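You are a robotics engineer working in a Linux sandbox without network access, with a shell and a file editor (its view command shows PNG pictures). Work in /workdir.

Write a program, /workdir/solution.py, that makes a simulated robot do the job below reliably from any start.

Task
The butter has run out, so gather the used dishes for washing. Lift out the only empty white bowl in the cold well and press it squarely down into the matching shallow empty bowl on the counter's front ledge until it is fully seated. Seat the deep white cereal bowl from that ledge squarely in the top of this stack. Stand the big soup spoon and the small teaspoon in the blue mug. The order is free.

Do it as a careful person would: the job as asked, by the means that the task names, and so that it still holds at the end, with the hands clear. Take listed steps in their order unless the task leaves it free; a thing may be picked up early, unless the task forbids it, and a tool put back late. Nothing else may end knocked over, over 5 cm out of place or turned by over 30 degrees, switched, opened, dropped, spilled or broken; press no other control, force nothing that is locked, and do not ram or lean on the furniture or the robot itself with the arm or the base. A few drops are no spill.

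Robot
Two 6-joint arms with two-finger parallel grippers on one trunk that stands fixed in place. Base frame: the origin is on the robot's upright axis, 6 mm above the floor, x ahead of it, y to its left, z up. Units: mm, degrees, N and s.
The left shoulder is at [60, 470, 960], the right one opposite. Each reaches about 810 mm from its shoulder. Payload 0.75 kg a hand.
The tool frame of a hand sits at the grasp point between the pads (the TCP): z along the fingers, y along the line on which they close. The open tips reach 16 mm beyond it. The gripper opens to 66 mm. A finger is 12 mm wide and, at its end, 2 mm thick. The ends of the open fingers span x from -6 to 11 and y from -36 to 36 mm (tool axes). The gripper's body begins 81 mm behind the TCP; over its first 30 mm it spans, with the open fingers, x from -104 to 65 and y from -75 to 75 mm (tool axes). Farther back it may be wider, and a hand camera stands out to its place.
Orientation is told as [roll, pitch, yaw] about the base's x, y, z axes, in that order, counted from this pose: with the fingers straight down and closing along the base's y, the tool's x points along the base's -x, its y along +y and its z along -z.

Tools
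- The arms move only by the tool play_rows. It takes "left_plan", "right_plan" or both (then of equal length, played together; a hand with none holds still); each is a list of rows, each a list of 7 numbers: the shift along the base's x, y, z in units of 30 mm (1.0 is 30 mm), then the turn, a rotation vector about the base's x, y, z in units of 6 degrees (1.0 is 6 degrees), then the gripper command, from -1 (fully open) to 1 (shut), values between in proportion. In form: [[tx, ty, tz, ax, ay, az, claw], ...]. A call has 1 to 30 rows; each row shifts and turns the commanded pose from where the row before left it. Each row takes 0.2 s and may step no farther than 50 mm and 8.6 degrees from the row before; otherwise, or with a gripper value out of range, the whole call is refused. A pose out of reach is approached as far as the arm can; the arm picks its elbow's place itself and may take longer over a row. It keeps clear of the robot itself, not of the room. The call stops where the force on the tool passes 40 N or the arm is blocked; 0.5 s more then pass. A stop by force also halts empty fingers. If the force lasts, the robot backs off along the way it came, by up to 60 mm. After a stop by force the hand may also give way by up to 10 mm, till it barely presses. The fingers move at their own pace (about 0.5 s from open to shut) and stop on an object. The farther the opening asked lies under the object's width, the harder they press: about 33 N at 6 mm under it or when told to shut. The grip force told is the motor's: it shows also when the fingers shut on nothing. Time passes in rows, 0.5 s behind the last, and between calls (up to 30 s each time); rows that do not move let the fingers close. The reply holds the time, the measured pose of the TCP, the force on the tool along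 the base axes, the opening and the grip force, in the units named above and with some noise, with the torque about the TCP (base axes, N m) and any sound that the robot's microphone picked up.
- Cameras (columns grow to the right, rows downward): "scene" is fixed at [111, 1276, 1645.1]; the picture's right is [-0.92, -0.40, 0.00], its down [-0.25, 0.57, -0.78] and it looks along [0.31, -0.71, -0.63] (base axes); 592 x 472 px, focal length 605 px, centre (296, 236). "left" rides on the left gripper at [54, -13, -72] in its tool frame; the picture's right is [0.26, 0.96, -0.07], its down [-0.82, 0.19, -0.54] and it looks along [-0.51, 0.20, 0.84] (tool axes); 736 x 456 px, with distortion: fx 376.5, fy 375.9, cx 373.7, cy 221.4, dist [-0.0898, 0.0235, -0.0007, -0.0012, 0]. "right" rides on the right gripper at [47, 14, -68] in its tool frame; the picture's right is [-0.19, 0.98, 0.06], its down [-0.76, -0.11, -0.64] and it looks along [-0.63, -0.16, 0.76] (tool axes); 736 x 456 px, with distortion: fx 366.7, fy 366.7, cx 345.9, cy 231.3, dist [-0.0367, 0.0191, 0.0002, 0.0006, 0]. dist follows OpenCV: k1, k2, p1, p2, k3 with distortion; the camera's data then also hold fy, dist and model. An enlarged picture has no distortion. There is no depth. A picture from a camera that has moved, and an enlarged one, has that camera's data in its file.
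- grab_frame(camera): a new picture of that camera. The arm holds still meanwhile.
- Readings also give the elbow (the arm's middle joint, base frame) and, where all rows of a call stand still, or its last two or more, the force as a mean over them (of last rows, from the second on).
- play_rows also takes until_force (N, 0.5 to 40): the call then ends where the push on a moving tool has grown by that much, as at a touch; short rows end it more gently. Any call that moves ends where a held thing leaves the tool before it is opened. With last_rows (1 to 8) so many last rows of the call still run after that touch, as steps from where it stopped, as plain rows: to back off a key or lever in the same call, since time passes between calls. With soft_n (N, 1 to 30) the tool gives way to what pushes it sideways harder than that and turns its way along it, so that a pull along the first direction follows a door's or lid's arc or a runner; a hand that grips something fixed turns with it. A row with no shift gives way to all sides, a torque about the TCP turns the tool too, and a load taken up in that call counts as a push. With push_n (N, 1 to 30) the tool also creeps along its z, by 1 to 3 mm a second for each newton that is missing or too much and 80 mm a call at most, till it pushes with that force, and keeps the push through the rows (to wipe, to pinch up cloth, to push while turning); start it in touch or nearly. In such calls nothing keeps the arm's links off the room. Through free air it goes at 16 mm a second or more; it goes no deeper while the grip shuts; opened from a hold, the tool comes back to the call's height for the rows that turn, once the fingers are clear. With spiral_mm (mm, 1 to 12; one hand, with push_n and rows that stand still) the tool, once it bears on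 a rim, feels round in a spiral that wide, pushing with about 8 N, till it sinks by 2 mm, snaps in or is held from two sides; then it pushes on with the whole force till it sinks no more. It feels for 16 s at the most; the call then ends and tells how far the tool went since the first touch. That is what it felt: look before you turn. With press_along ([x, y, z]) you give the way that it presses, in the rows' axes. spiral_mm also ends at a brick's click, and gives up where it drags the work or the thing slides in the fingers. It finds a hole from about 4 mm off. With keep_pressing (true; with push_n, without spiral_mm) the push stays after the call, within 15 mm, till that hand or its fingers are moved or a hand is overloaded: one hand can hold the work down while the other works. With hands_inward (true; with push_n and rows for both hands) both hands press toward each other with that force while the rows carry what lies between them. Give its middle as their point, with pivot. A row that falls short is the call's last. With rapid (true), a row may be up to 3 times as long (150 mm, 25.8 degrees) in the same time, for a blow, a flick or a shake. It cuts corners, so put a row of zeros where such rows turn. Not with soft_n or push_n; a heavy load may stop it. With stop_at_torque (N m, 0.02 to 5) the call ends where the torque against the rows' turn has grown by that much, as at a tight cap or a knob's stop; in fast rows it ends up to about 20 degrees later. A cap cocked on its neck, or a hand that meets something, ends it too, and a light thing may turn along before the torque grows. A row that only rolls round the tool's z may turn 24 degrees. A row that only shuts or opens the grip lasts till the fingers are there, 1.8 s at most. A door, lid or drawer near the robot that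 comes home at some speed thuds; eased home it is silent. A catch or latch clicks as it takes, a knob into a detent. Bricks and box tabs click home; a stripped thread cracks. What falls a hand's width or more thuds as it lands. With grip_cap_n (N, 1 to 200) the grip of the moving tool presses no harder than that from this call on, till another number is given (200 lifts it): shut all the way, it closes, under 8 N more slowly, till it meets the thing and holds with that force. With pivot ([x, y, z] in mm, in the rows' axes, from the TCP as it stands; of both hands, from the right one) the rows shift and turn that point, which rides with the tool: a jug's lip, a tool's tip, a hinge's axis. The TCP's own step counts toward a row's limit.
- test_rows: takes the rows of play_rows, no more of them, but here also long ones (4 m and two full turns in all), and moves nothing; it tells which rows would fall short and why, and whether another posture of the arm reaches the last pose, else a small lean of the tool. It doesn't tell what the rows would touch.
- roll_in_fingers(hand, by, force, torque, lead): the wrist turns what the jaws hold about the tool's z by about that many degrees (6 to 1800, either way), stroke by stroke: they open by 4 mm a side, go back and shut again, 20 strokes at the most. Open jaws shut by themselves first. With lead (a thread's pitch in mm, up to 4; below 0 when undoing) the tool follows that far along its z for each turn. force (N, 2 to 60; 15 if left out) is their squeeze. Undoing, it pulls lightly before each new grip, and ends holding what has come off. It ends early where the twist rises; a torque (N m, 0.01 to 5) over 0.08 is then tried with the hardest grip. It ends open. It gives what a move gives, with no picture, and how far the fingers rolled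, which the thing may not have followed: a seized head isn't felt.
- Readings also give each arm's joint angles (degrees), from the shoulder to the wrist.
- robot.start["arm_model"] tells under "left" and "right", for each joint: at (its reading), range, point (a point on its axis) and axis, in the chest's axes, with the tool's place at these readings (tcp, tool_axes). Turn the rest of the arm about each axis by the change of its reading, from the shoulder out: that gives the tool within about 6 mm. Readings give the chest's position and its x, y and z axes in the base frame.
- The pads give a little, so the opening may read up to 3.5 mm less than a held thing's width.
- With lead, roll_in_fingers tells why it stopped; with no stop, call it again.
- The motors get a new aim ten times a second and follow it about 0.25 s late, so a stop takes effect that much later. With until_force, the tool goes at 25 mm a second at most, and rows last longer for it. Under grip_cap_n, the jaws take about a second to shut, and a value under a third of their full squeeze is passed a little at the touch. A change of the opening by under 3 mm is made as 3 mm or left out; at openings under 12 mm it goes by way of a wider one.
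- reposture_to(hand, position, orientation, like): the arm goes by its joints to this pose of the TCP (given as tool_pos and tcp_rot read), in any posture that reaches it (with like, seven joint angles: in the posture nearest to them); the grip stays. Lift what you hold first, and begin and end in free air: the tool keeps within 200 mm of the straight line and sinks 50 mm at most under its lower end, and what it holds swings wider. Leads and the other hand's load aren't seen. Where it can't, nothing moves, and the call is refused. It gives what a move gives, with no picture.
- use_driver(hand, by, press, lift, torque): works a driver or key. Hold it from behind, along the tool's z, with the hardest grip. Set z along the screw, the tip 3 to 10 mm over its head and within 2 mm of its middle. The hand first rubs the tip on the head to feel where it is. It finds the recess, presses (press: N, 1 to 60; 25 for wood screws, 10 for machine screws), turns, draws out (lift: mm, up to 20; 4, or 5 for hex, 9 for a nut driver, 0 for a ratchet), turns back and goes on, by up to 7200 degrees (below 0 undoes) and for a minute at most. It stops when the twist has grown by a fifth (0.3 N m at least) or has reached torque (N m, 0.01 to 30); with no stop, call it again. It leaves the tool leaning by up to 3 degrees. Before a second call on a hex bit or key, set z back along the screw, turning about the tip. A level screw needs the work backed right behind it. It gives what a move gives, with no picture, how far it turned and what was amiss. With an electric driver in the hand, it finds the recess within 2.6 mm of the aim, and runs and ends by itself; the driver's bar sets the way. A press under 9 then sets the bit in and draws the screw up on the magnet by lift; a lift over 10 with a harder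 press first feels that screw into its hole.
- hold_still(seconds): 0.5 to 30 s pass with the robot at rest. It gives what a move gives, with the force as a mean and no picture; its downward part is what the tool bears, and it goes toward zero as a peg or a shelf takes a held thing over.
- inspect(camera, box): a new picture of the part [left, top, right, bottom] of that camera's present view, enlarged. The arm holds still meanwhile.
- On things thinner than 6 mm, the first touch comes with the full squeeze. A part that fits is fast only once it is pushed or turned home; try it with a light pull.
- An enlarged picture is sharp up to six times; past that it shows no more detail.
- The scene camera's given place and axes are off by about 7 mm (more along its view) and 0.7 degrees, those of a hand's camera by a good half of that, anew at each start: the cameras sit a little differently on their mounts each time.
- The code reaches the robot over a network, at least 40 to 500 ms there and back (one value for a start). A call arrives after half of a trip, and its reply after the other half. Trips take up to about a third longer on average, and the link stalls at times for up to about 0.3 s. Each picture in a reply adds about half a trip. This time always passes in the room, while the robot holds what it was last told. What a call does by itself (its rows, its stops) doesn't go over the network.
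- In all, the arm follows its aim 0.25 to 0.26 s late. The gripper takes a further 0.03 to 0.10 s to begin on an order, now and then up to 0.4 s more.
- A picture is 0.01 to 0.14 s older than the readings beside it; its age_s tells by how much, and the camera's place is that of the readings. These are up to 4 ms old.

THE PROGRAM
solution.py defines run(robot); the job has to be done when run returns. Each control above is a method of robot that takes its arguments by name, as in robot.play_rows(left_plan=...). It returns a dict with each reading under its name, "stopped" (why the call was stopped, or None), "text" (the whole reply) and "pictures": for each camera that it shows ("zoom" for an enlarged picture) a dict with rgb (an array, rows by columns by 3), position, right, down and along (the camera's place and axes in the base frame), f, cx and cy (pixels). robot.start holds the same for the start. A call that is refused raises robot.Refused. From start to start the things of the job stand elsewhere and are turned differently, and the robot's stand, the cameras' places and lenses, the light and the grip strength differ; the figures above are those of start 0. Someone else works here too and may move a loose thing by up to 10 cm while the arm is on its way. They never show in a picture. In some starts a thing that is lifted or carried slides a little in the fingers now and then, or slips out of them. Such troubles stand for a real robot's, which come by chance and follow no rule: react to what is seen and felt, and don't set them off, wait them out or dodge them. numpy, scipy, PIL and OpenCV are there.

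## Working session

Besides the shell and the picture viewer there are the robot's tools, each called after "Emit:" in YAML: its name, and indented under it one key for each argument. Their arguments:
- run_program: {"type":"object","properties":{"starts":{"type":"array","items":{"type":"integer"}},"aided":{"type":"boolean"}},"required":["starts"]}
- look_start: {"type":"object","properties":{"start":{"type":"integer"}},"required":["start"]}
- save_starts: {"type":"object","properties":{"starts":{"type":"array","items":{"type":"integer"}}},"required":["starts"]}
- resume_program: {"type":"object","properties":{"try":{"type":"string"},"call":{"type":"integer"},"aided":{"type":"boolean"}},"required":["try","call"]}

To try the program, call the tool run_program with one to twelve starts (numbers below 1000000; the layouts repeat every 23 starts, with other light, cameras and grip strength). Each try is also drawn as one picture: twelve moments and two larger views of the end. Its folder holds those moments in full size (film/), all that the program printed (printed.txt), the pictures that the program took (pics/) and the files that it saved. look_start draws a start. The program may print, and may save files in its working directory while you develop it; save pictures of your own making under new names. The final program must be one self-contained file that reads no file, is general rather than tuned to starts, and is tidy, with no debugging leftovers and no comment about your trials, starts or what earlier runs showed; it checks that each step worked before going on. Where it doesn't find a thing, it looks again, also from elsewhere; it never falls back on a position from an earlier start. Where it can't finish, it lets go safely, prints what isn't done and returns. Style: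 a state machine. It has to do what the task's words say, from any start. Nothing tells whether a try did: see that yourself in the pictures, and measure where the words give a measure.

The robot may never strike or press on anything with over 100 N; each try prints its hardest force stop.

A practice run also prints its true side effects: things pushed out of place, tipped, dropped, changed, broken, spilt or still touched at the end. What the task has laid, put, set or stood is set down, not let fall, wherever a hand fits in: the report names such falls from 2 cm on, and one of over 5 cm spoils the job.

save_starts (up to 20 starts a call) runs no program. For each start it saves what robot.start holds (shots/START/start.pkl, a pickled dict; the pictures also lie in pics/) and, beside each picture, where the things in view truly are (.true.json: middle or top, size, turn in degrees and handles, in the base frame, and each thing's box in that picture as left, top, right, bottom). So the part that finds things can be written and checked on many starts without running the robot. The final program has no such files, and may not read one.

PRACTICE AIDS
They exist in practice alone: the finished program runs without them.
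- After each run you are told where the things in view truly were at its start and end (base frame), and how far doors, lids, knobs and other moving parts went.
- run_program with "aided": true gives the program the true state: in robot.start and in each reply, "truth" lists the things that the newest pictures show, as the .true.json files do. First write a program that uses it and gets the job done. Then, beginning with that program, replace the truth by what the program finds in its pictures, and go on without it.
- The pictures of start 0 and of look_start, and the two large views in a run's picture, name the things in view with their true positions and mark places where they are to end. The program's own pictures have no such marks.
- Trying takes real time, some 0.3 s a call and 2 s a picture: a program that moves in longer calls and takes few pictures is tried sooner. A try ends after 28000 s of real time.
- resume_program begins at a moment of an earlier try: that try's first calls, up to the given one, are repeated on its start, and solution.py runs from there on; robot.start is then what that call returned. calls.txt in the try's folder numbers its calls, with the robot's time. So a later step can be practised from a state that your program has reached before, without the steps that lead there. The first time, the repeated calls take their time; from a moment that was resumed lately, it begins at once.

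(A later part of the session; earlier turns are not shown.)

```bash
cd /workdir && cat src/f_arm.py
```

```text
# ------------------------------------------------------------------ one arm

FULL_GAP = 66.0
TIP = 16.0
NO_LOAD = np.zeros((0, 3))


class Setback(Exception):
    """A step did not work out. If a thing has gone missing, `place` is where it was last."""

    def __init__(self, why, place=None):
        super().__init__(why)
        self.place = place


def balls(xs, ys, zs, radius):
    return [[*point, radius] for point in itertools.product(xs, ys, zs)]


def placed(some_balls, pose):
    return np.column_stack([pose.apply(some_balls[:, :3]), some_balls[:, 3]])


# Balls (x, y, z, radius) that fill the gripper without its fingers: rail, plate, motor and bracket.
GRIPPER = np.array(balls([-6, 6], np.linspace(-65, 65, 9), [-87], 13) + balls([-25, 25], [-15, 15], [-95], 9)
                   + balls([-28, -3], [0], [-114], 21) + balls([-58], [0], [-122], 16)
                   + balls([-97], [-10, 10], [-112], 17) + balls([-78], [-10, 10], [-120], 16))
# The same for the link behind it, which does not roll with the tool.
WRIST = np.array(balls([0], [-14, 14], [-150, -175, -200], 20) + balls([-24], [0], [-150], 21))


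class Arm:
    """Moves one arm between true poses. `obstacles(side)` gives what is in its way, by name."""

    def __init__(self, robot, side, survey, obstacles):
        self.robot, self.side, self.survey, self.obstacles = robot, side, survey, obstacles
        self.kinematics = survey.kinematics[side]
        self.opening = FULL_GAP
        self.lead = np.zeros(6)  # which way each motor is pulling against its friction, from -1 to 1
        self.load = NO_LOAD  # points all over what the fingers hold, in the tool frame
        self.read(robot.start)
        lens = Picture(robot.start["pictures"][side], side, self.told, self.told_joints, FULL_GAP)
        self.mount = self.told.inverse().times(lens.told)
        self.gripper = np.vstack([GRIPPER, [*self.mount.apply([0, 0, -9]), 13]])

    def read(self, reply):
        turned = Rotation.from_euler("xyz", reply[f"{self.side}_tcp_rot"], degrees=True).as_matrix()
        self.told = Pose(np.array(reply[f"{self.side}_tool_pos"], float), turned @ FINGERS_DOWN)
        self.told_joints = self.kinematics.joints(reply[f"{self.side}_joint angles"])
        self.force = np.array(reply[f"{self.side}_force"], float)
        self.gap = reply[f"{self.side}_finger_gap"]

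    @property
    def pose(self):
        return self.survey.correction(self.side, self.told_joints).times(self.told)

    @property
    def lowest(self):
        """The height of the lowest point of the fingertips and their load."""
        return self.pose.apply([UP * TIP, *self.load])[:, 2].min()

    def joints_at(self, pose):
        """The joint readings at which the tool truly has this pose."""
        errors = self.survey.value
        return self.kinematics.inverse(pose.shifted(-errors[self.side, "shoulder"])) - errors[self.side, "joints"]

    def pose_at(self, joints):
        return self.survey.correction(self.side, joints).times(self.kinematics.forward(joints))

    def slack(self, *poses):
        return min(self.kinematics.slack(self.joints_at(pose)) for pose in poses)

    def bearing_to(self, point):
        return bearing(point - self.kinematics.shoulder)

    def distance_to(self, point):
        return norm(level(point - self.kinematics.shoulder))

    def body(self, pose):
        """Balls that fill the gripper, the wrist and the forearm."""
        _, elbow, wrist = self.kinematics.chain(self.kinematics.inverse(pose))
        hinge = unit(np.cross(wrist - elbow, pose.R[:, 2]))
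        frame = Pose(pose.p, np.column_stack([np.cross(hinge, pose.R[:, 2]), hinge, pose.R[:, 2]]))
        forearm = np.column_stack([np.linspace(elbow, wrist, 13)[:-1], np.full(12, 27)])
        return np.vstack([placed(self.gripper, pose), placed(WRIST, frame), forearm])

    def clearance(self, poses, obstacles, gap=None, touching=()):
        """Least distance to the obstacles, for each pose. Fingers and load may meet those in `touching`."""
        fingers = finger_sections(self.gap if gap is None else gap, 7).reshape(-1, 3)
        held = np.pad(np.vstack([fingers, self.load]), ((0, 0), (0, 1)))
        parts = np.array([np.vstack([placed(held, pose), self.body(pose)]) for pose in poses])
        least = np.full(len(poses), np.inf)
        for name, thing in obstacles.items():
            gaps = thing.distance(parts[..., :3]) - parts[..., 3]
            least = np.minimum(least, gaps[:, len(held) if name in touching else 0:].min(1))
        return least

    def aim(self, joints):
        """The pose to command so that the soft joints come to rest at these readings."""
        reach = self.distance_to(self.kinematics.chain(joints)[2]) / 600
        sag = np.array([0, 2.0 * reach - 0.3, 0.3, 0, 0, 0])
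        friction = np.array([0.12, 0.4 + 0.6 * reach, 0.3, 0.2, 0.2, 0.2])
        return self.kinematics.forward(joints + self.lead * friction - sag)

    def send(self, steps, **options):
        """Plays rows of shifts and turns. Returns why it stopped, or None."""
        rows = [[*map(float, np.divide(step, [30, 30, 30, 6, 6, 6])), 1 - 2 * self.opening / FULL_GAP]
                for step in steps]
        for first in range(0, len(rows), 30):
            reply = self.robot.play_rows(**{f"{self.side}_plan": rows[first:first + 30]}, **options)
            self.read(reply)
            if reply["stopped"]:
                self.lead = np.array([0, 1, 1, 0, 0, 0])
            if len(self.load) and self.gap < 0.8:
                lost, self.load = self.pose.apply(self.load), NO_LOAD
                raise Setback(f"the {self.side} hand has lost its hold", lost[lost[:, 2].argmin()])
            if reply["stopped"]:
                return reply["stopped"]
        return None

    def play(self, poses, rest=0, **options):
        """Goes through these poses, then stands for `rest` rows. Returns why it stopped, or None."""
        steps, joints = [], self.kinematics.inverse(self.told)
        before = self.aim(joints)
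        for wanted in map(self.joints_at, poses):
            self.lead = np.clip(self.lead + (wanted - joints) / 0.3, -1, 1)
            pose = self.aim(wanted)
            shift, spin = pose.p - before.p, turn_vector(pose.R @ before.R.T)
            count = int(max(norm(shift) / 45, norm(spin) / 8, abs(wanted[2] - joints[2]) / 7)) + 1
            steps += [np.append(shift, spin) / count] * count
            joints, before = wanted, pose
        return self.send(steps + [np.zeros(6)] * rest, **options)

    def grip(self, opening):
        self.opening = opening
        self.play([], rest=3)

    def line(self, goal, step):
        """Goes straight to a pose, by `step` a row. Returns why it stopped, or None."""
        start = self.pose
        count = int(max(norm(goal.p - start.p), 4 * norm(turn_vector(goal.R @ start.R.T))) / step) + 1
        return self.play([start.towards(goal, (k + 1) / count) for k in range(count)])

    def lower(self, goal, heights):
        """Comes down over a pose in stages. If something holds the tool up, it eases off and returns False."""
        for height in heights:
            pushed = 0
            for _ in range(2):
                stopped = self.line(self.raised(goal, height), 20)
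                short = self.pose.p[2] - goal.p[2] - height
                if short < 0.1 * height + 5:
                    break
                pushed = 0 if stopped else pushed + short
            else:
                self.send([[0, 0, pushed / 4, 0, 0, 0]] * 4)
                return False
        return True

    def ease_down(self, height):
        """Sinks to a height in steps too short to overshoot it, unless something bears the tool before."""
        for _ in range(int(self.pose.p[2] - height + 25) // 2):
            if self.pose.p[2] > height + 1:
                self.send([[0, 0, -2, 0, 0, 0]])

    def press(self, force, seconds):
        """Creeps straight down until the tool bears on something with that force."""
        return self.play([], rest=round(seconds / 0.2), push_n=force, press_along=[0, 0, -1])

    def hop(self):
        """Bends a stretched elbow by an upward and a downward stroke, which leave the tool a little higher.

        If it bends while the shoulder rises, their frictions add up to a force reading that stops the arm.
        """
        joints = self.told_joints
        if joints[2] < self.kinematics.crank + 45:
            up = [(-0.6, -1)] + [(-1.7, -0.4)] * 5 + [(-1, -0.1), (-0.5, 0.2)]
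            down = [(0.5, 1)] + [(0.35, 3.5)] * 4
            self.play([self.pose_at(joints + [0, shoulder, elbow, 0, -elbow, 0])
                       for shoulder, elbow in np.cumsum(up + down, 0)])

    def lift(self, heights):
        """Rises in stages. Returns how far it got."""
        start = self.pose
        for height in heights:
            for _ in range(4):
                if self.pose.p[2] > start.p[2] + height - 8 or not self.line(self.raised(start, height), 12):
                    break
                self.hop()
        return self.pose.p[2] - start.p[2]

    def let_go(self, wider, back, up=0):
        """Opens the fingers a little and draws them back along themselves."""
        self.load = NO_LOAD
        self.grip(min(self.gap + wider, FULL_GAP))
        self.line(self.pose.shifted(UP * up - self.pose.R[:, 2] * back), 6)

    def set_down(self, goal):
        """Lowers the load from right over a pose until something bears it, and lets go."""
        self.lower(goal, [*np.arange(25, self.pose.p[2] - goal.p[2] - 10, 30)[::-1], 12, 6])
        self.press(3, 1.6)
        self.let_go(16, 40)

    def route(self, goal, margin):
        """Poses on the lowest way to goal that keeps `margin` from things, or None."""
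        start, obstacles = self.pose, self.obstacles(self.side)
        first, last = self.joints_at(start), self.joints_at(goal)
        count = int(max(np.abs(last - first).max() / 6, norm(goal.p - start.p) / 22)) + 2
        shares = np.linspace(0, 1, count)
        swing = [self.pose_at(first + share * (last - first)) for share in shares]
        straight = [Pose(start.p + share * (goal.p - start.p), pose.R) for share, pose in zip(shares, swing)]
        at_ends = np.minimum(self.clearance([start, goal], obstacles) - 5, margin)
        for lift, way in itertools.product((0, 20, 45, 75, 110, 160, 220), (straight, swing)):
            ramp = np.arange(0, lift, 20)
            poses = ([self.raised(start, by) for by in ramp] + [self.raised(pose, lift) for pose in way]
                     + [self.raised(goal, by) for by in ramp[::-1]])
            joints = np.array([self.joints_at(pose) for pose in poses])
            gained = 3 * (len(ramp) + np.arange(count))
            across = np.clip(np.minimum(at_ends[0] + gained, at_ends[1] + gained[::-1]), 5, margin)
            wanted = np.concatenate([np.full(len(ramp), at_ends[0]), across, np.full(len(ramp), at_ends[1])])
            if (self.slack(*poses) > min(self.slack(start, goal), 3) - 2
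                    and np.abs(np.diff(joints, axis=0)).max() < 25
                    and (self.clearance(poses, obstacles) >= wanted).all()):
                return poses[1:]
        return None

    def raised(self, pose, by):
        """A pose that much higher, with the fingers tipped outward if the arm needs that to get there."""
        across, wanted = heading(self.bearing_to(pose.p) - 90), min(self.slack(pose), 3)
        for tip in range(0, 50, 2):
            higher = Pose(pose.p + UP * by, turn(across * tip) @ pose.R)
            if self.slack(higher) >= wanted - 1e-6:
                break
        return higher

    def aside(self, sight):
        """A pose near the present one in which the arm and its load are out of a line of sight."""
        pose, obstacles = self.pose, self.obstacles(self.side)
        inward = -heading(self.bearing_to(pose.p))
        poses = [swung(self.raised(pose.shifted(inward * back), up), self.kinematics.shoulder, UP * swing)
                 for back, up, swing in itertools.product((0, 60, 120), (20, 70), range(-24, 25, 6))]
        poses = [p for p in poses if self.slack(p) > 3 and self.clearance([p], obstacles)[0] > 20]
        return max(poses + [pose], key=lambda p: min(self.clearance([p], {"": sight})[0], 110) - norm(p.p - pose.p) / 9)

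    def view_of(self, target, distance, yaw=0.0, outward=10.0, leftward=0.0, margin=45.0):
        """The safe pose nearest to the one asked for that has target in the clear part of the picture."""
        obstacles, facing = self.obstacles(self.side), turn([0, 0, self.bearing_to(target)])
        above_fingers = FINGERS_DOWN @ self.mount.R @ [0, -0.25, 1]
        aim = turn(swing_between(above_fingers, -UP)) @ FINGERS_DOWN
        changes = np.array(list(itertools.product((0, -35, 35, 70, 120), (0, -25, 25, -50, 50, -90, 90),
                                                  range(-30, 51, 10), (0, -15, 15))))
        for change in changes[np.argsort(norm(changes / [40, 25, 10, 15]))]:
            far, spin, out, left = change + [distance, yaw, outward, leftward]
            sight = facing @ turn([left, -out, 0])
            R = sight @ turn([0, 0, spin]) @ aim
            pose = Pose(target + sight[:, 2] * far - R @ self.mount.p, R)
            if self.slack(pose) > 7 and self.clearance([pose], obstacles)[0] > margin:
                return pose
        raise Setback(f"the {self.side} camera can't be brought over there")

    def travel(self, goal, margin=30.0):
        """Goes round things to a pose. The joints' friction alone can stop it, so it goes on while it gains."""
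        stops = []
        while len(stops) < 12 and sum(norm(stop - self.pose.p) < 6 for stop in stops) < 3:
            poses = self.route(goal, margin) or self.route(goal, margin / 2)
            if not poses:
                raise Setback(f"no clear way for the {self.side} arm")
            if not self.play(poses, rest=1) and norm(self.pose.p - goal.p) < 35:
                return
            stops.append(self.pose.p)
            self.hop()
        raise Setback(f"the {self.side} arm is stopped on its way")
```

```bash
cd /workdir && cat src/i_job.py
```

```text
# ------------------------------------------------------------------ the job

class Job:
    """The state machine. Each state is a method that returns the next one."""

    MOST_SETBACKS = 8
    LEVEL = 2.0  # a tilt that isn't worth correcting
    SQUARE = 3.5  # the most that a seated bowl may tilt

    def __init__(self, robot):
        self.room = room = Room(robot)
        self.troubles = (Setback, robot.Refused)
        self.todo = {room: self.look_round, room.butter: self.find_bowl, room.cereal: self.find_bowl,
                     **{spoon: self.find_spoon for spoon in room.spoons}}
        self.setbacks = dict.fromkeys(self.todo, 0)
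        self.doubted, self.fallbacks = [], []
        self.item = self.arm = self.grasp = self.held = self.place = self.missing_at = None

    def run(self):
        state = self.choose
        while state:
            try:
                state = state()
            except self.troubles as trouble:
                print(f"Setback: {trouble}")
                state, self.missing_at = self.recover, getattr(trouble, "place", None)

    def choose(self):
        """Goes on with the first thing that is left to do and not given up."""
        room = self.room
        for item, state in self.todo.items():
            waits = room in self.todo or (item is room.cereal and room.stack is room.base)
            if self.setbacks[item] < self.MOST_SETBACKS and (item is room or not waits):
                self.item, self.missing_at = item, self.missing_at if item is self.item else None
                return state
        return self.finish

    def done(self):
        del self.todo[self.item]
        return self.choose

    def doubt(self, place):
        """Turns back for a fresh look at the thing in work, unless one has already shown it in this place."""
        if all(norm(place - other) > 8 for other in self.doubted):
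            self.doubted.append(place)
            raise Setback(f"the {self.item.name} is not seen where it was")

    def pick_up(self, points, heights, carry):
        """Shuts the fingers on the thing that these points lie on, lifts it and goes on to `carry`."""
        self.arm.grip(0)
        self.arm.load = self.held.apply(points)
        self.fallbacks = [carry, carry, self.put_back, self.put_down, self.finish]
        self.arm.lift(heights)
        return carry

    def look_round(self):
        self.room.map_out()
        return self.done

    def find_bowl(self):
        """Looks where a bowl stands or has fallen, and chooses the arm and the grasp."""
        room, bowl = self.room, self.item
        lost = bowl.rim if self.missing_at is None else self.missing_at
        if not bowl.known and not room.seek_fallen(bowl, lost):
            if norm(level(lost - room.stack.rim)) > 1.6 * bowl.shape.radius:
                raise Setback(f"the {bowl.name} is not found", lost)
            return self.count_in_stack
        self.arm = arm = room.use(room.nearest_arm(bowl.rim, room.stack.rim))
        room.locate(bowl, arm)
        self.grasp = bowl_grasp(arm, bowl)
        if self.grasp.clearance < -5:
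            raise Setback(f"the {bowl.name} can't be reached")
        return self.take_bowl

    def take_bowl(self):
        """Pinches the wall of a bowl, if a last look shows it still in its place."""
        room, arm, bowl, grasp = self.room, self.arm, self.item, self.grasp
        arm.opening = RIM_GAP
        arm.travel(arm.raised(grasp.pose, 150), 20)
        if not arm.lower(grasp.pose, (110, 75, 45)):
            raise Setback(f"the way down to the {bowl.name} is blocked")
        if not (room.stands_still(bowl, room.zoom(bowl.rim, 130)) or room.stands_still(bowl, room.shoot(arm.side))):
            self.doubt(bowl.rim)
        arm.lower(grasp.pose, (20, 6, 0))
        arm.ease_down(grasp.pose.p[2] + 3)
        if arm.pose.p[2] > grasp.pose.p[2] + 8:
            raise Setback(f"the fingers don't get over the {bowl.name}'s rim")
        self.held = grasp.held.shifted(arm.pose.local(grasp.pose.p) * [1, 0, 1])
        bowl.known = False
        return self.pick_up(bowl.shape.skin, (25, 60, 120, 190) if bowl.height < 0 else (25, 50), self.carry_bowl)

    def carry_bowl(self):
        """Brings a bowl over the stack, and looks how it hangs and where the stack is."""
        room, arm, bowl = self.room, self.arm, self.item
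        for _ in range(4):
            seat = room.stack.rim + UP * bowl.shape.nesting
            self.place = placing_pose(room, arm, self.held, all_round(seat), room.stack, 80)
            tool = self.place.times(self.held.inverse())
            arm.travel(arm.raised(tool, 110), 20)
            arm.lower(tool, (80, 62))
            held, seen = room.held_bowl(arm, bowl.shape, self.held)
            if held:
                self.held, arm.load = held, held.apply(bowl.shape.skin)
            if not seen:
                room.find_again(room.stack, arm)
            if norm(level(room.stack.rim - seat)) < 15:
                return self.nest_bowl
        raise Setback(f"the {room.stack.name} doesn't stand still")

    def nest_bowl(self):
        """Lowers a bowl into the stack, as level as the arm can hold it, and lets go."""
        room, arm, bowl = self.room, self.arm, self.item
        seat = room.stack.rim + UP * bowl.shape.nesting
        hanging = Pose(seat, arm.pose.R @ self.held.R)
        places = (hanging.towards(Pose(seat, self.place.R), share) for share in (1, 0.7, 0.4))
        place = next((p for p in places if handiest(room, arm, self.held, [p], room.stack, 20, 0)[1]), hanging)
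        tool = place.times(self.held.inverse()).shifted(UP * max(16 - bowl.shape.nesting, 1))
        above = arm.pose.apply(self.held.p)[2] - seat[2]
        if not arm.lower(tool, [height for height in (45, 30, 18) if height < above] + [10]):
            raise Setback(f"the {bowl.name} doesn't go into the stack")
        arm.lower(tool, (4, 0))
        arm.let_go(10, 50)
        arm.lift((50,))
        return self.count_in_stack

    def count_in_stack(self):
        self.room.add_to_stack(self.item)
        self.todo[self.item] = self.square_bowl
        return self.square_bowl

    def square_bowl(self):
        """Eases down the high side of a bowl that sits askew."""
        room, bowl = self.room, self.item
        for share in (1, 0.7, 0.7):
            pose = room.top_of_stack(self.arm)
            if pose.tilt < self.LEVEL:
                break
            high = unit(np.cross(np.cross(pose.R[:, 2], UP), pose.R[:, 2])) * (bowl.shape.radius - 2)
            with self.fingers_over(pose.p + high, bearing(high) + np.array([0, 180])) as tool:
                self.arm.ease_down(tool.p[2] - share * high[2])
        return self.press_bowl

    def press_bowl(self):
        """Presses on the floor of a bowl, then checks that it is down in its seat and level."""
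        room, arm, bowl = self.room, self.arm, self.item
        with self.fingers_over(bowl.rim - UP * bowl.shape.depth, range(0, 360, 10)) as tool:
            arm.press(18, 3)
            above_seat = arm.pose.p[2] - tool.p[2]
        if abs(above_seat) > 7:
            raise Setback(f"the {bowl.name} is not felt at the depth of its seat")
        if room.top_of_stack(arm).tilt > self.SQUARE:
            raise Setback(f"the {bowl.name} sits askew")
        return self.done

    @contextlib.contextmanager
    def fingers_over(self, point, yaws):
        """Holds the shut fingers just over a point of the stack; gives the tool's pose with them on it."""
        room, arm = self.room, self.arm
        tips = Pose(np.array([2.5, 0, TIP]), FINGERS_DOWN)
        lean = arm.raised(Pose(point, turn([0, 0, arm.bearing_to(point)]) @ FINGERS_DOWN), 110).R
        lean = turn(1.3 * swing_between(-UP, lean[:, 2]))
        places = [Pose(point, lean @ turn([0, 0, yaw])) for yaw in yaws]
        tool = placing_pose(room, arm, tips, places, room.stack, 60).times(tips.inverse())
        clear = max(room.stack.rim[2] - point[2], 0) + 45
        arm.opening = 0
        arm.travel(arm.raised(tool, clear), 20)
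        arm.lower(tool, (25, 12))
        yield tool
        arm.lift((30, clear))

    def find_spoon(self):
        """Looks where a spoon lies, and chooses the arm and the grasp."""
        room, spoon, near = self.room, self.item, self.missing_at
        spoon.backdrop = spoon.backdrop or room.mug_picture()
        if near is not None and norm(level(near - room.mug.rim)) < MUG_BORE:
            self.place = standing_poses(spoon.shape, room.mug, ways=[unit(level(self.arm.pose.p - near))])[0]
            return self.count_in_mug
        if not spoon.pose and not room.seek_spoons(spoon, near):
            if not spoon.hunches:
                raise Setback(f"the {spoon.name} is not found")
            spoon.pose = top_rated(spoon.hunches)
        arm = room.nearest_arm(spoon.pose.p)
        with contextlib.suppress(Setback):
            arm = spoon_plan(room, spoon)[0]
        self.arm = room.use(arm)
        room.locate_spoon(spoon, arm)
        taker, self.grasp, self.place = spoon_plan(room, spoon, arm)
        if taker is not arm:
            raise Setback(f"the {spoon.name} lies better for the other arm")
        return self.take_spoon

    def take_spoon(self):
        """Pinches the handle of a spoon, if a last look shows it still in its place."""
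        room, arm, spoon, self.held = self.room, self.arm, self.item, self.grasp.held
        arm.opening = HANDLE_GAP
        arm.travel(arm.raised(self.grasp.pose, 110), 20)
        if not arm.lower(self.grasp.pose, (75, 45)):
            raise Setback(f"the way down to the {spoon.name} is blocked")
        if not room.sight_handle(spoon, room.shoot(arm.side)):
            self.doubt(spoon.pose.p)
        arm.lower(spoon.pose.times(self.held.inverse()), (25, 12, 6))
        arm.press(3, 1.6)
        spoon.pose = None
        return self.pick_up(spoon.shape.outline[::3], (20, 45), self.shift_spoon if self.place else self.view_spoon)

    def shift_spoon(self):
        """Lays a spoon where an arm can pinch it the right way for the mug."""
        arm, tool = self.arm, self.place.times(self.held.inverse())
        arm.travel(arm.raised(tool, 45), 20)
        arm.set_down(tool)
        self.item.pose, self.missing_at = self.place, None
        self.setbacks[self.item] += 0.5
        return self.choose

    def view_spoon(self):
        """Turns a spoon head down near the mug, and looks how it hangs in the fingers."""
        room, arm, shape, held = self.room, self.arm, self.item.shape, self.grasp.held
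        tool = pose_in_mug(room, arm, shape, held).times(held.inverse())
        poses = showing_poses(room, arm, arm.raised(tool, OVER_MUG + 60))
        pictures, tools = [], []
        for pose in poses:
            arm.travel(pose, 20)
            pictures.append(room.zoom((poses[0].p + poses[1].p) / 2 - UP * 25, 150))
            tools.append(arm.pose)
        self.held = hanging_spoon(pictures, tools, shape, held) or held
        arm.load = self.held.apply(shape.outline[::3])
        return self.carry_spoon

    def carry_spoon(self):
        """Brings a spoon over the mug, and looks where the mug is."""
        room, arm, spoon, mug = self.room, self.arm, self.item, self.room.mug
        for _ in range(4):
            rim = mug.rim
            self.place = pose_in_mug(room, arm, spoon.shape, self.held)
            tool = self.place.times(self.held.inverse())
            if clear_of_rim(tool, mug).p[2] > tool.p[2] + 20:
                raise Setback(f"the {spoon.name} is held too near its head to reach the mug's floor")
            arm.travel(arm.raised(tool, OVER_MUG + 60), 20)
            arm.lower(tool, (OVER_MUG + 25, OVER_MUG + 5))
            if not room.observe(room.zoom(rim + UP * 30, 170), [mug]):
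                room.find_again(mug, arm)
            self.place = self.place.shifted(mug.rim - rim)
            if norm(mug.rim - rim) < 10:
                return self.stand_spoon
        raise Setback("the mug doesn't stand still")

    def stand_spoon(self):
        """Lowers a spoon into the mug, working it past one that is already there."""
        room, arm, spoon = self.room, self.arm, self.item
        if not arm.lower(self.place.times(self.held.inverse()), (MUG_DEPTH + 8, 78, 60)):
            raise Setback(f"the {spoon.name} doesn't go into the mug")
        rim = room.mug.rim
        room.observe(room.zoom(rim, 170), [room.mug])
        if norm(room.mug.rim - rim) > 15:
            raise Setback("the mug has been moved")
        free, ahead = room.free_side_of_mug(), unit(level(self.place.R[:, 2]))
        onward = ahead if free @ ahead > -0.3 else -0.7 * ahead
        for step, near_enough in ((0, 12), (7, 16), (14, 25), (-14, 25), (14, 42)):
            self.place = standing_poses(spoon.shape, room.mug, 8 * free + step * onward, ways=[-ahead])[0]
            tool = clear_of_rim(self.place.times(self.held.inverse()), room.mug)
            arm.lower(tool, (40, 24, 11, 4, 0))
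            if arm.pose.p[2] - tool.p[2] < near_enough:
                break
        else:
            raise Setback(f"the {spoon.name} doesn't get down to the mug's floor")
        arm.let_go(16, 60, 20)
        arm.lift((50,))
        return self.count_in_mug

    def count_in_mug(self):
        self.item.pose, self.item.in_mug = self.place, True
        self.todo[self.item] = self.check_spoon
        return self.check_spoon

    def check_spoon(self):
        """Makes sure that a spoon stands in the mug: it is seen there, or else nowhere on the ledge."""
        room, spoon = self.room, self.item
        if room.sight_in_mug(spoon):
            return self.done
        room.locate(room.mug, room.use(self.arm))
        lying = Spoon(spoon.name, spoon.shape)
        if room.seek_spoons(lying, room.mug.rim):
            spoon.pose, spoon.in_mug, self.todo[spoon] = lying.pose, False, self.find_spoon
            raise Setback(f"the {spoon.name} has missed the mug")
        print(f"The {spoon.name} is not clearly seen in the mug, but lies nowhere else.")
        return self.done

    def recover(self):
        """Gets the hand clear. If it still holds something, it tries twice more and then puts it back."""
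        self.setbacks[self.item] += 1
        arm = self.arm
        if arm and len(arm.load):
            self.missing_at = arm.pose.apply(self.held.p)
        with contextlib.suppress(*self.troubles):
            while arm and arm.lowest < self.room.survey.counter + 105 and arm.lift((50,)) > 10:
                pass
        return self.fallbacks.pop(0) if arm and len(arm.load) else self.choose

    def put_back(self):
        arm, tool = self.arm, self.grasp.pose
        arm.travel(arm.raised(tool, 45 if tool.p[2] > self.room.survey.counter else 190), 20)
        arm.set_down(tool)
        self.missing_at = tool.p
        return self.recover

    def put_down(self):
        arm = self.arm
        arm.set_down(arm.pose.shifted(UP * (self.room.survey.counter - arm.lowest)))
        return self.recover

    def finish(self):
        for arm in self.room.arms.values():
            with contextlib.suppress(*self.troubles):
                self.room.park(arm)
        left = [item.name for item in self.todo if item is not self.room]
        print("Not done: " + ", ".join(left) if left else "All done.")


def run(robot):
    """Does the job, and prints whether all of it is done."""
    Job(robot).run()
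```

```bash
cd /workdir && sed -n '102,164p' runs/035_start96/log.txt | cut -c1-300; cat runs/035_start96/printed.txt | head -30; sed -n 70,84p runs/035_start96/calls.txt | cut -c1-200
```

```text
STATE carry_bowl cereal bowl call 74 t 120.0 cpu 10
     play 75 l 9  at [ 505.2  357.9 1104. ] err [-0.2 -0.8  6.1] [ 0.2 -0.6  0.4] F [-25.    5.2 -17.1] bend 44 gap 19.1 
     play 76 l 2  at [ 507.1  359.5 1064.7] err [ 1.8  0.8 -3.2] [ 0.  -0.  -0.3] F [26.7 -1.7  6.1] bend 53 gap 4.3 
     play 77 l 1  at [ 504.5  359.8 1051.4] err [-0.8  1.1  1.5] [-0.1  0.   0.2] F [25.8 -2.2  5.2] bend 57 gap 3.1 
  TRUE butter bowl [469.0, 169.0, 955.0] moved [ -31. -126.   10.] yaw -16.0 tilt 29 z [885.0, 1025.0]
  TRUE cereal bowl [495.0, 290.0, 1008.0] moved [ -23. -184.   65.] yaw 75.0 tilt 1 z [974.0, 1043.0]
  TRUE spare bowl [479.0, 187.0, 952.0] moved [ -20. -108.   18.] yaw -86.0 tilt 43 z [876.0, 1028.0]
  TRUE mug [529.0, 77.0, 957.0] moved [ 4. -3.  0.] yaw 77.0 tilt 0 z [909.0, 1004.0]
  HELD pic cereal bowl err [ 4.6  0.4 19.5] in tool [ -4.5  -5.6 -18.7] tilt 0.1 1
  held_bowl (array([ 2.2, -2.5, 14.2]), np.float64(1.4)) stack seen False
     play 79 l 7  at [ 390.4  387.  1122. ] err [ 2.4 -1.6  0.6] [-0.2 -0.1 -0.6] F [14.5 -2.1  2.2] bend 73 gap 4.3 
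  TRUE butter bowl [475.0, 211.0, 947.0] moved [ 6. 42. -8.] yaw -18.0 tilt 11 z [905.0, 989.0]
  TRUE cereal bowl [381.0, 321.0, 1071.0] moved [-114.   31.   63.] yaw 74.0 tilt 7 z [1026.0, 1116.0]
  TRUE spare bowl [480.0, 217.0, 934.0] moved [  1.  30. -18.] yaw -84.0 tilt 0 z [909.0, 959.0]
  HELD pic cereal bowl err [  1.2 -10.9  14.8] in tool [ -2.2 -15.1 -10.4] tilt 1.6 7
SETBACK Setback('the butter bowl is not seen')
STATE recover cereal bowl call 80 t 128.0 cpu 11
STATE carry_bowl cereal bowl call 80 t 128.0 cpu 11
     play 81 l 5  at [ 491.3  367.  1113.7] err [-3.6  1.3  1.7] [0.3 0.  0.3] F [-24.2   3.6 -18.2] bend 49 gap 4.3 
     play 82 l 2  at [ 496.9  365.  1079.9] err [ 1.9 -0.6 -2.2] [ 0.1  0.2 -0.2] F [21.6 -3.1  5.4] bend 55 gap 4.3 
     play 83 l 1  at [ 494.2  366.1 1061.2] err [-0.7  0.5 -2.9] [ 0.   0.  -0.3] F [24.3 -3.3  4.6] bend 60 gap 4.3 
  TRUE cereal bowl [496.0, 302.0, 1006.0] moved [115. -19. -65.] yaw 84.0 tilt 10 z [958.0, 1055.0]
  HELD pic cereal bowl err [  3.  -12.2  17. ] in tool [ -1.8 -17.  -12.4] tilt 0.1 10
  held_bowl (array([ 1.2,  4.6, 10.6]), np.float64(8.6)) stack seen False
     play 85 l 9  at [ 377.6  390.2 1134.5] err [ 0.  -3.7  3.3] [-0.1 -0.1  0.4] F [16.4 -0.4  7.9] bend 74 gap 4.3 
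  TRUE cereal bowl [380.0, 327.0, 1080.0] moved [-116.   25.   74.] yaw 85.0 tilt 11 z [1029.0, 1130.0]
  HELD pic cereal bowl err [ 1.  -7.1  5.4] in tool [-0.3 -8.4 -2.9] tilt 8.5 11
SETBACK Setback('the butter bowl is not seen')
STATE recover cereal bowl call 86 t 135.9 cpu 13
STATE carry_bowl cereal bowl call 86 t 135.9 cpu 13
     play 87 l 6  at [ 494.1  368.  1114.6] err [-2.1  1.9  2.4] [ 0.1 -0.2  0.1] F [-21.7   0.4 -16.2] bend 52 gap 4.7 
     play 88 l 2  at [ 498.   366.8 1081.3] err [ 1.8  0.7 -0.8] [-0.2  0.  -0. ] F [16.3 -0.7  5.3] bend 59 gap 5.5 
     play 89 l 1  at [ 496.8  367.4 1061. ] err [ 0.6  1.3 -3.1] [-0.1  0.6 -0.1] F [25.7 -0.8  3.5] bend 63 gap 5.5 
  TRUE cereal bowl [498.0, 301.0, 1007.0] moved [118. -26. -73.] yaw 84.0 tilt 9 z [958.0, 1056.0]
  HELD pic cereal bowl err [  2.2 -10.4  15.8] in tool [ -1.  -16.5  -9.5] tilt 0.6 9
  held_bowl (array([0.3, 5.6, 9.8]), np.float64(8.6)) stack seen False
     play 91 l 9  at [ 378.   396.1 1133.8] err [-2.   1.3  2.8] [ 0.  -0.8 -0.1] F [18.4  0.1  8.2] bend 78 gap 5.5 
  TRUE cereal bowl [381.0, 331.0, 1080.0] moved [-117.   30.   73.] yaw 84.0 tilt 10 z [1030.0, 1129.0]
  HELD pic cereal bowl err [ 0.  -6.   4.7] in tool [ 0.5 -7.5 -1.5] tilt 8.6 10
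SETBACK Setback('the butter bowl is not seen')
STATE recover cereal bowl call 92 t 144.2 cpu 14
STATE put_back cereal bowl call 92 t 144.2 cpu 14
     play 93 l 12  at [ 500.1  536.4 1018.4] err [ 1.  -1.4  0.7] [-0.  -0.3  0.1] F [2.3 2.3 4. ] bend 67 gap 5.5 
     play 94 l 2  at [498.3 536.6 999.8] err [-0.8 -1.2  2.2] [ 0.1 -0.4 -0. ] F [4.4 1.7 5.2] bend 70 gap 3.9 
     play 95 l 1  at [498.9 539.2 987.7] err [-0.2  1.4  3.1] [ 0.1 -0.3  0.1] F [ 4.7  3.9 10.6] bend 71 gap 3.1 
     play 96 l 1  at [499.5 541.7 986.3] err [0.5 3.9 7.7] [ 0.1 -0.8  0.2] F [ 5.9  7.1 19.1] bend 72 gap 3.1 
     play 97 l 1  at [500.3 543.3 985. ] err [1.2 5.5 6.3] [ 0.3 -1.2  0.5] F [11.  12.9 28.5] bend 72 gap 3.1 
     play 99 l 0 {'push_n': 3, 'press_along': [0, 0, -1]} at [497.7 536.1 986.2] err   F [-9.3  1.5  5.3] bend 72 gap 3.1 
     play 100 l 0  at [498.3 531.3 981.4] err   F [-4.7 -1.6  1.4] bend 72 gap 19.1 
     play 101 l 7  at [ 494.6  543.5 1014.4] err [-1.1 -0.7 -4.8] [-0.2  0.8 -0.1] F [-1.3 -0.2 -9.7] bend 66 gap 19.1 
STATE recover cereal bowl call 101 t 158.3 cpu 14
     play 102 l 5  at [ 494.3  543.2 1066.3] err [-0.3 -0.3  1.9] [-0.  -0.1  0.1] F [-9.5 -2.7 -9.7] bend 56 gap 19.1 
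STATE find_bowl cereal bowl call 102 t 159.9 cpu 14
     play 103 l 11  at [ 302.6  470.3 1163.5] err [2.6 0.5 3.4] [-0.2 -0.2 -0.3] F [13.3  1.1  8.7] bend 78 gap 19.1 
  TRUE cereal bowl [513.0, 465.0, 943.0] moved [ 132.  134. -137.] yaw 95.0 tilt 0 z [909.0, 977.0]
    sight scene blue mug 0.85 1.00 [-0.8  2.  -2.8] [-1.9 -0.3]
    sight scene cereal bowl 0.97 0.82 [-0.8  2.  -1.2] [-0.3 -0.1]
  FALLEN True [512.8 462.5 982. ] 0.3 {'name': 'cereal bowl', 'centre': [513.0, 465.0, 943.0], 'size': [150.0, 148.0, 68.0], 'yaw': 95.0, 'tilt': 0, 'foot_top_z': [909.0, 977.0]}
     play 106 l 8  at [ 467.   467.4 1162.7] err [-2.2  0.9 -1. ] [ 0.2  0.  -0.1] F [-22.4  -1.  -17.8] bend 40 gap 65.5 
    sight left cereal bowl 0.94 1.00 [ 0.3 -0.6  1.5] [ 1.4 -0.1]
  ERR cere2 [ 0.2 -2.9  5.5] FALLEN centre [513.3 462.2 948.3] tilt 0 butt2 [ 25.3  78.8 -16.2] blue1 [-1.7 -0.3  4.9] counter 913.6
  GRASP left 32 clear 38 [548.1 522.5 973.4] fingers [-0.2 -0.3 -0.9] q [ 10.2  38.4  51.5  -9.3 103.1  40.2] turns [ 0.2 -0.1] relay None
STATE take_bowl cereal bowl call 107 t 166.5 cpu 17
Setback: the butter bowl is not seen
Setback: the butter bowl is not seen
Setback: the butter bowl is not seen
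Setback: the butter bowl is not seen
Setback: the butter bowl is not seen
Setback: the butter bowl is not seen
Not done: cereal bowl
70 115.2 s play_rows
71 116.1 s play_rows
72 117.5 s play_rows
73 118.8 s play_rows
74 120.0 s play_rows
75 122.7 s play_rows
76 123.7 s play_rows
77 124.6 s play_rows
78 124.7 s inspect
79 128.0 s play_rows
80 128.1 s inspect
81 130.2 s play_rows
82 131.3 s play_rows
83 132.1 s play_rows
84 132.2 s inspect
```

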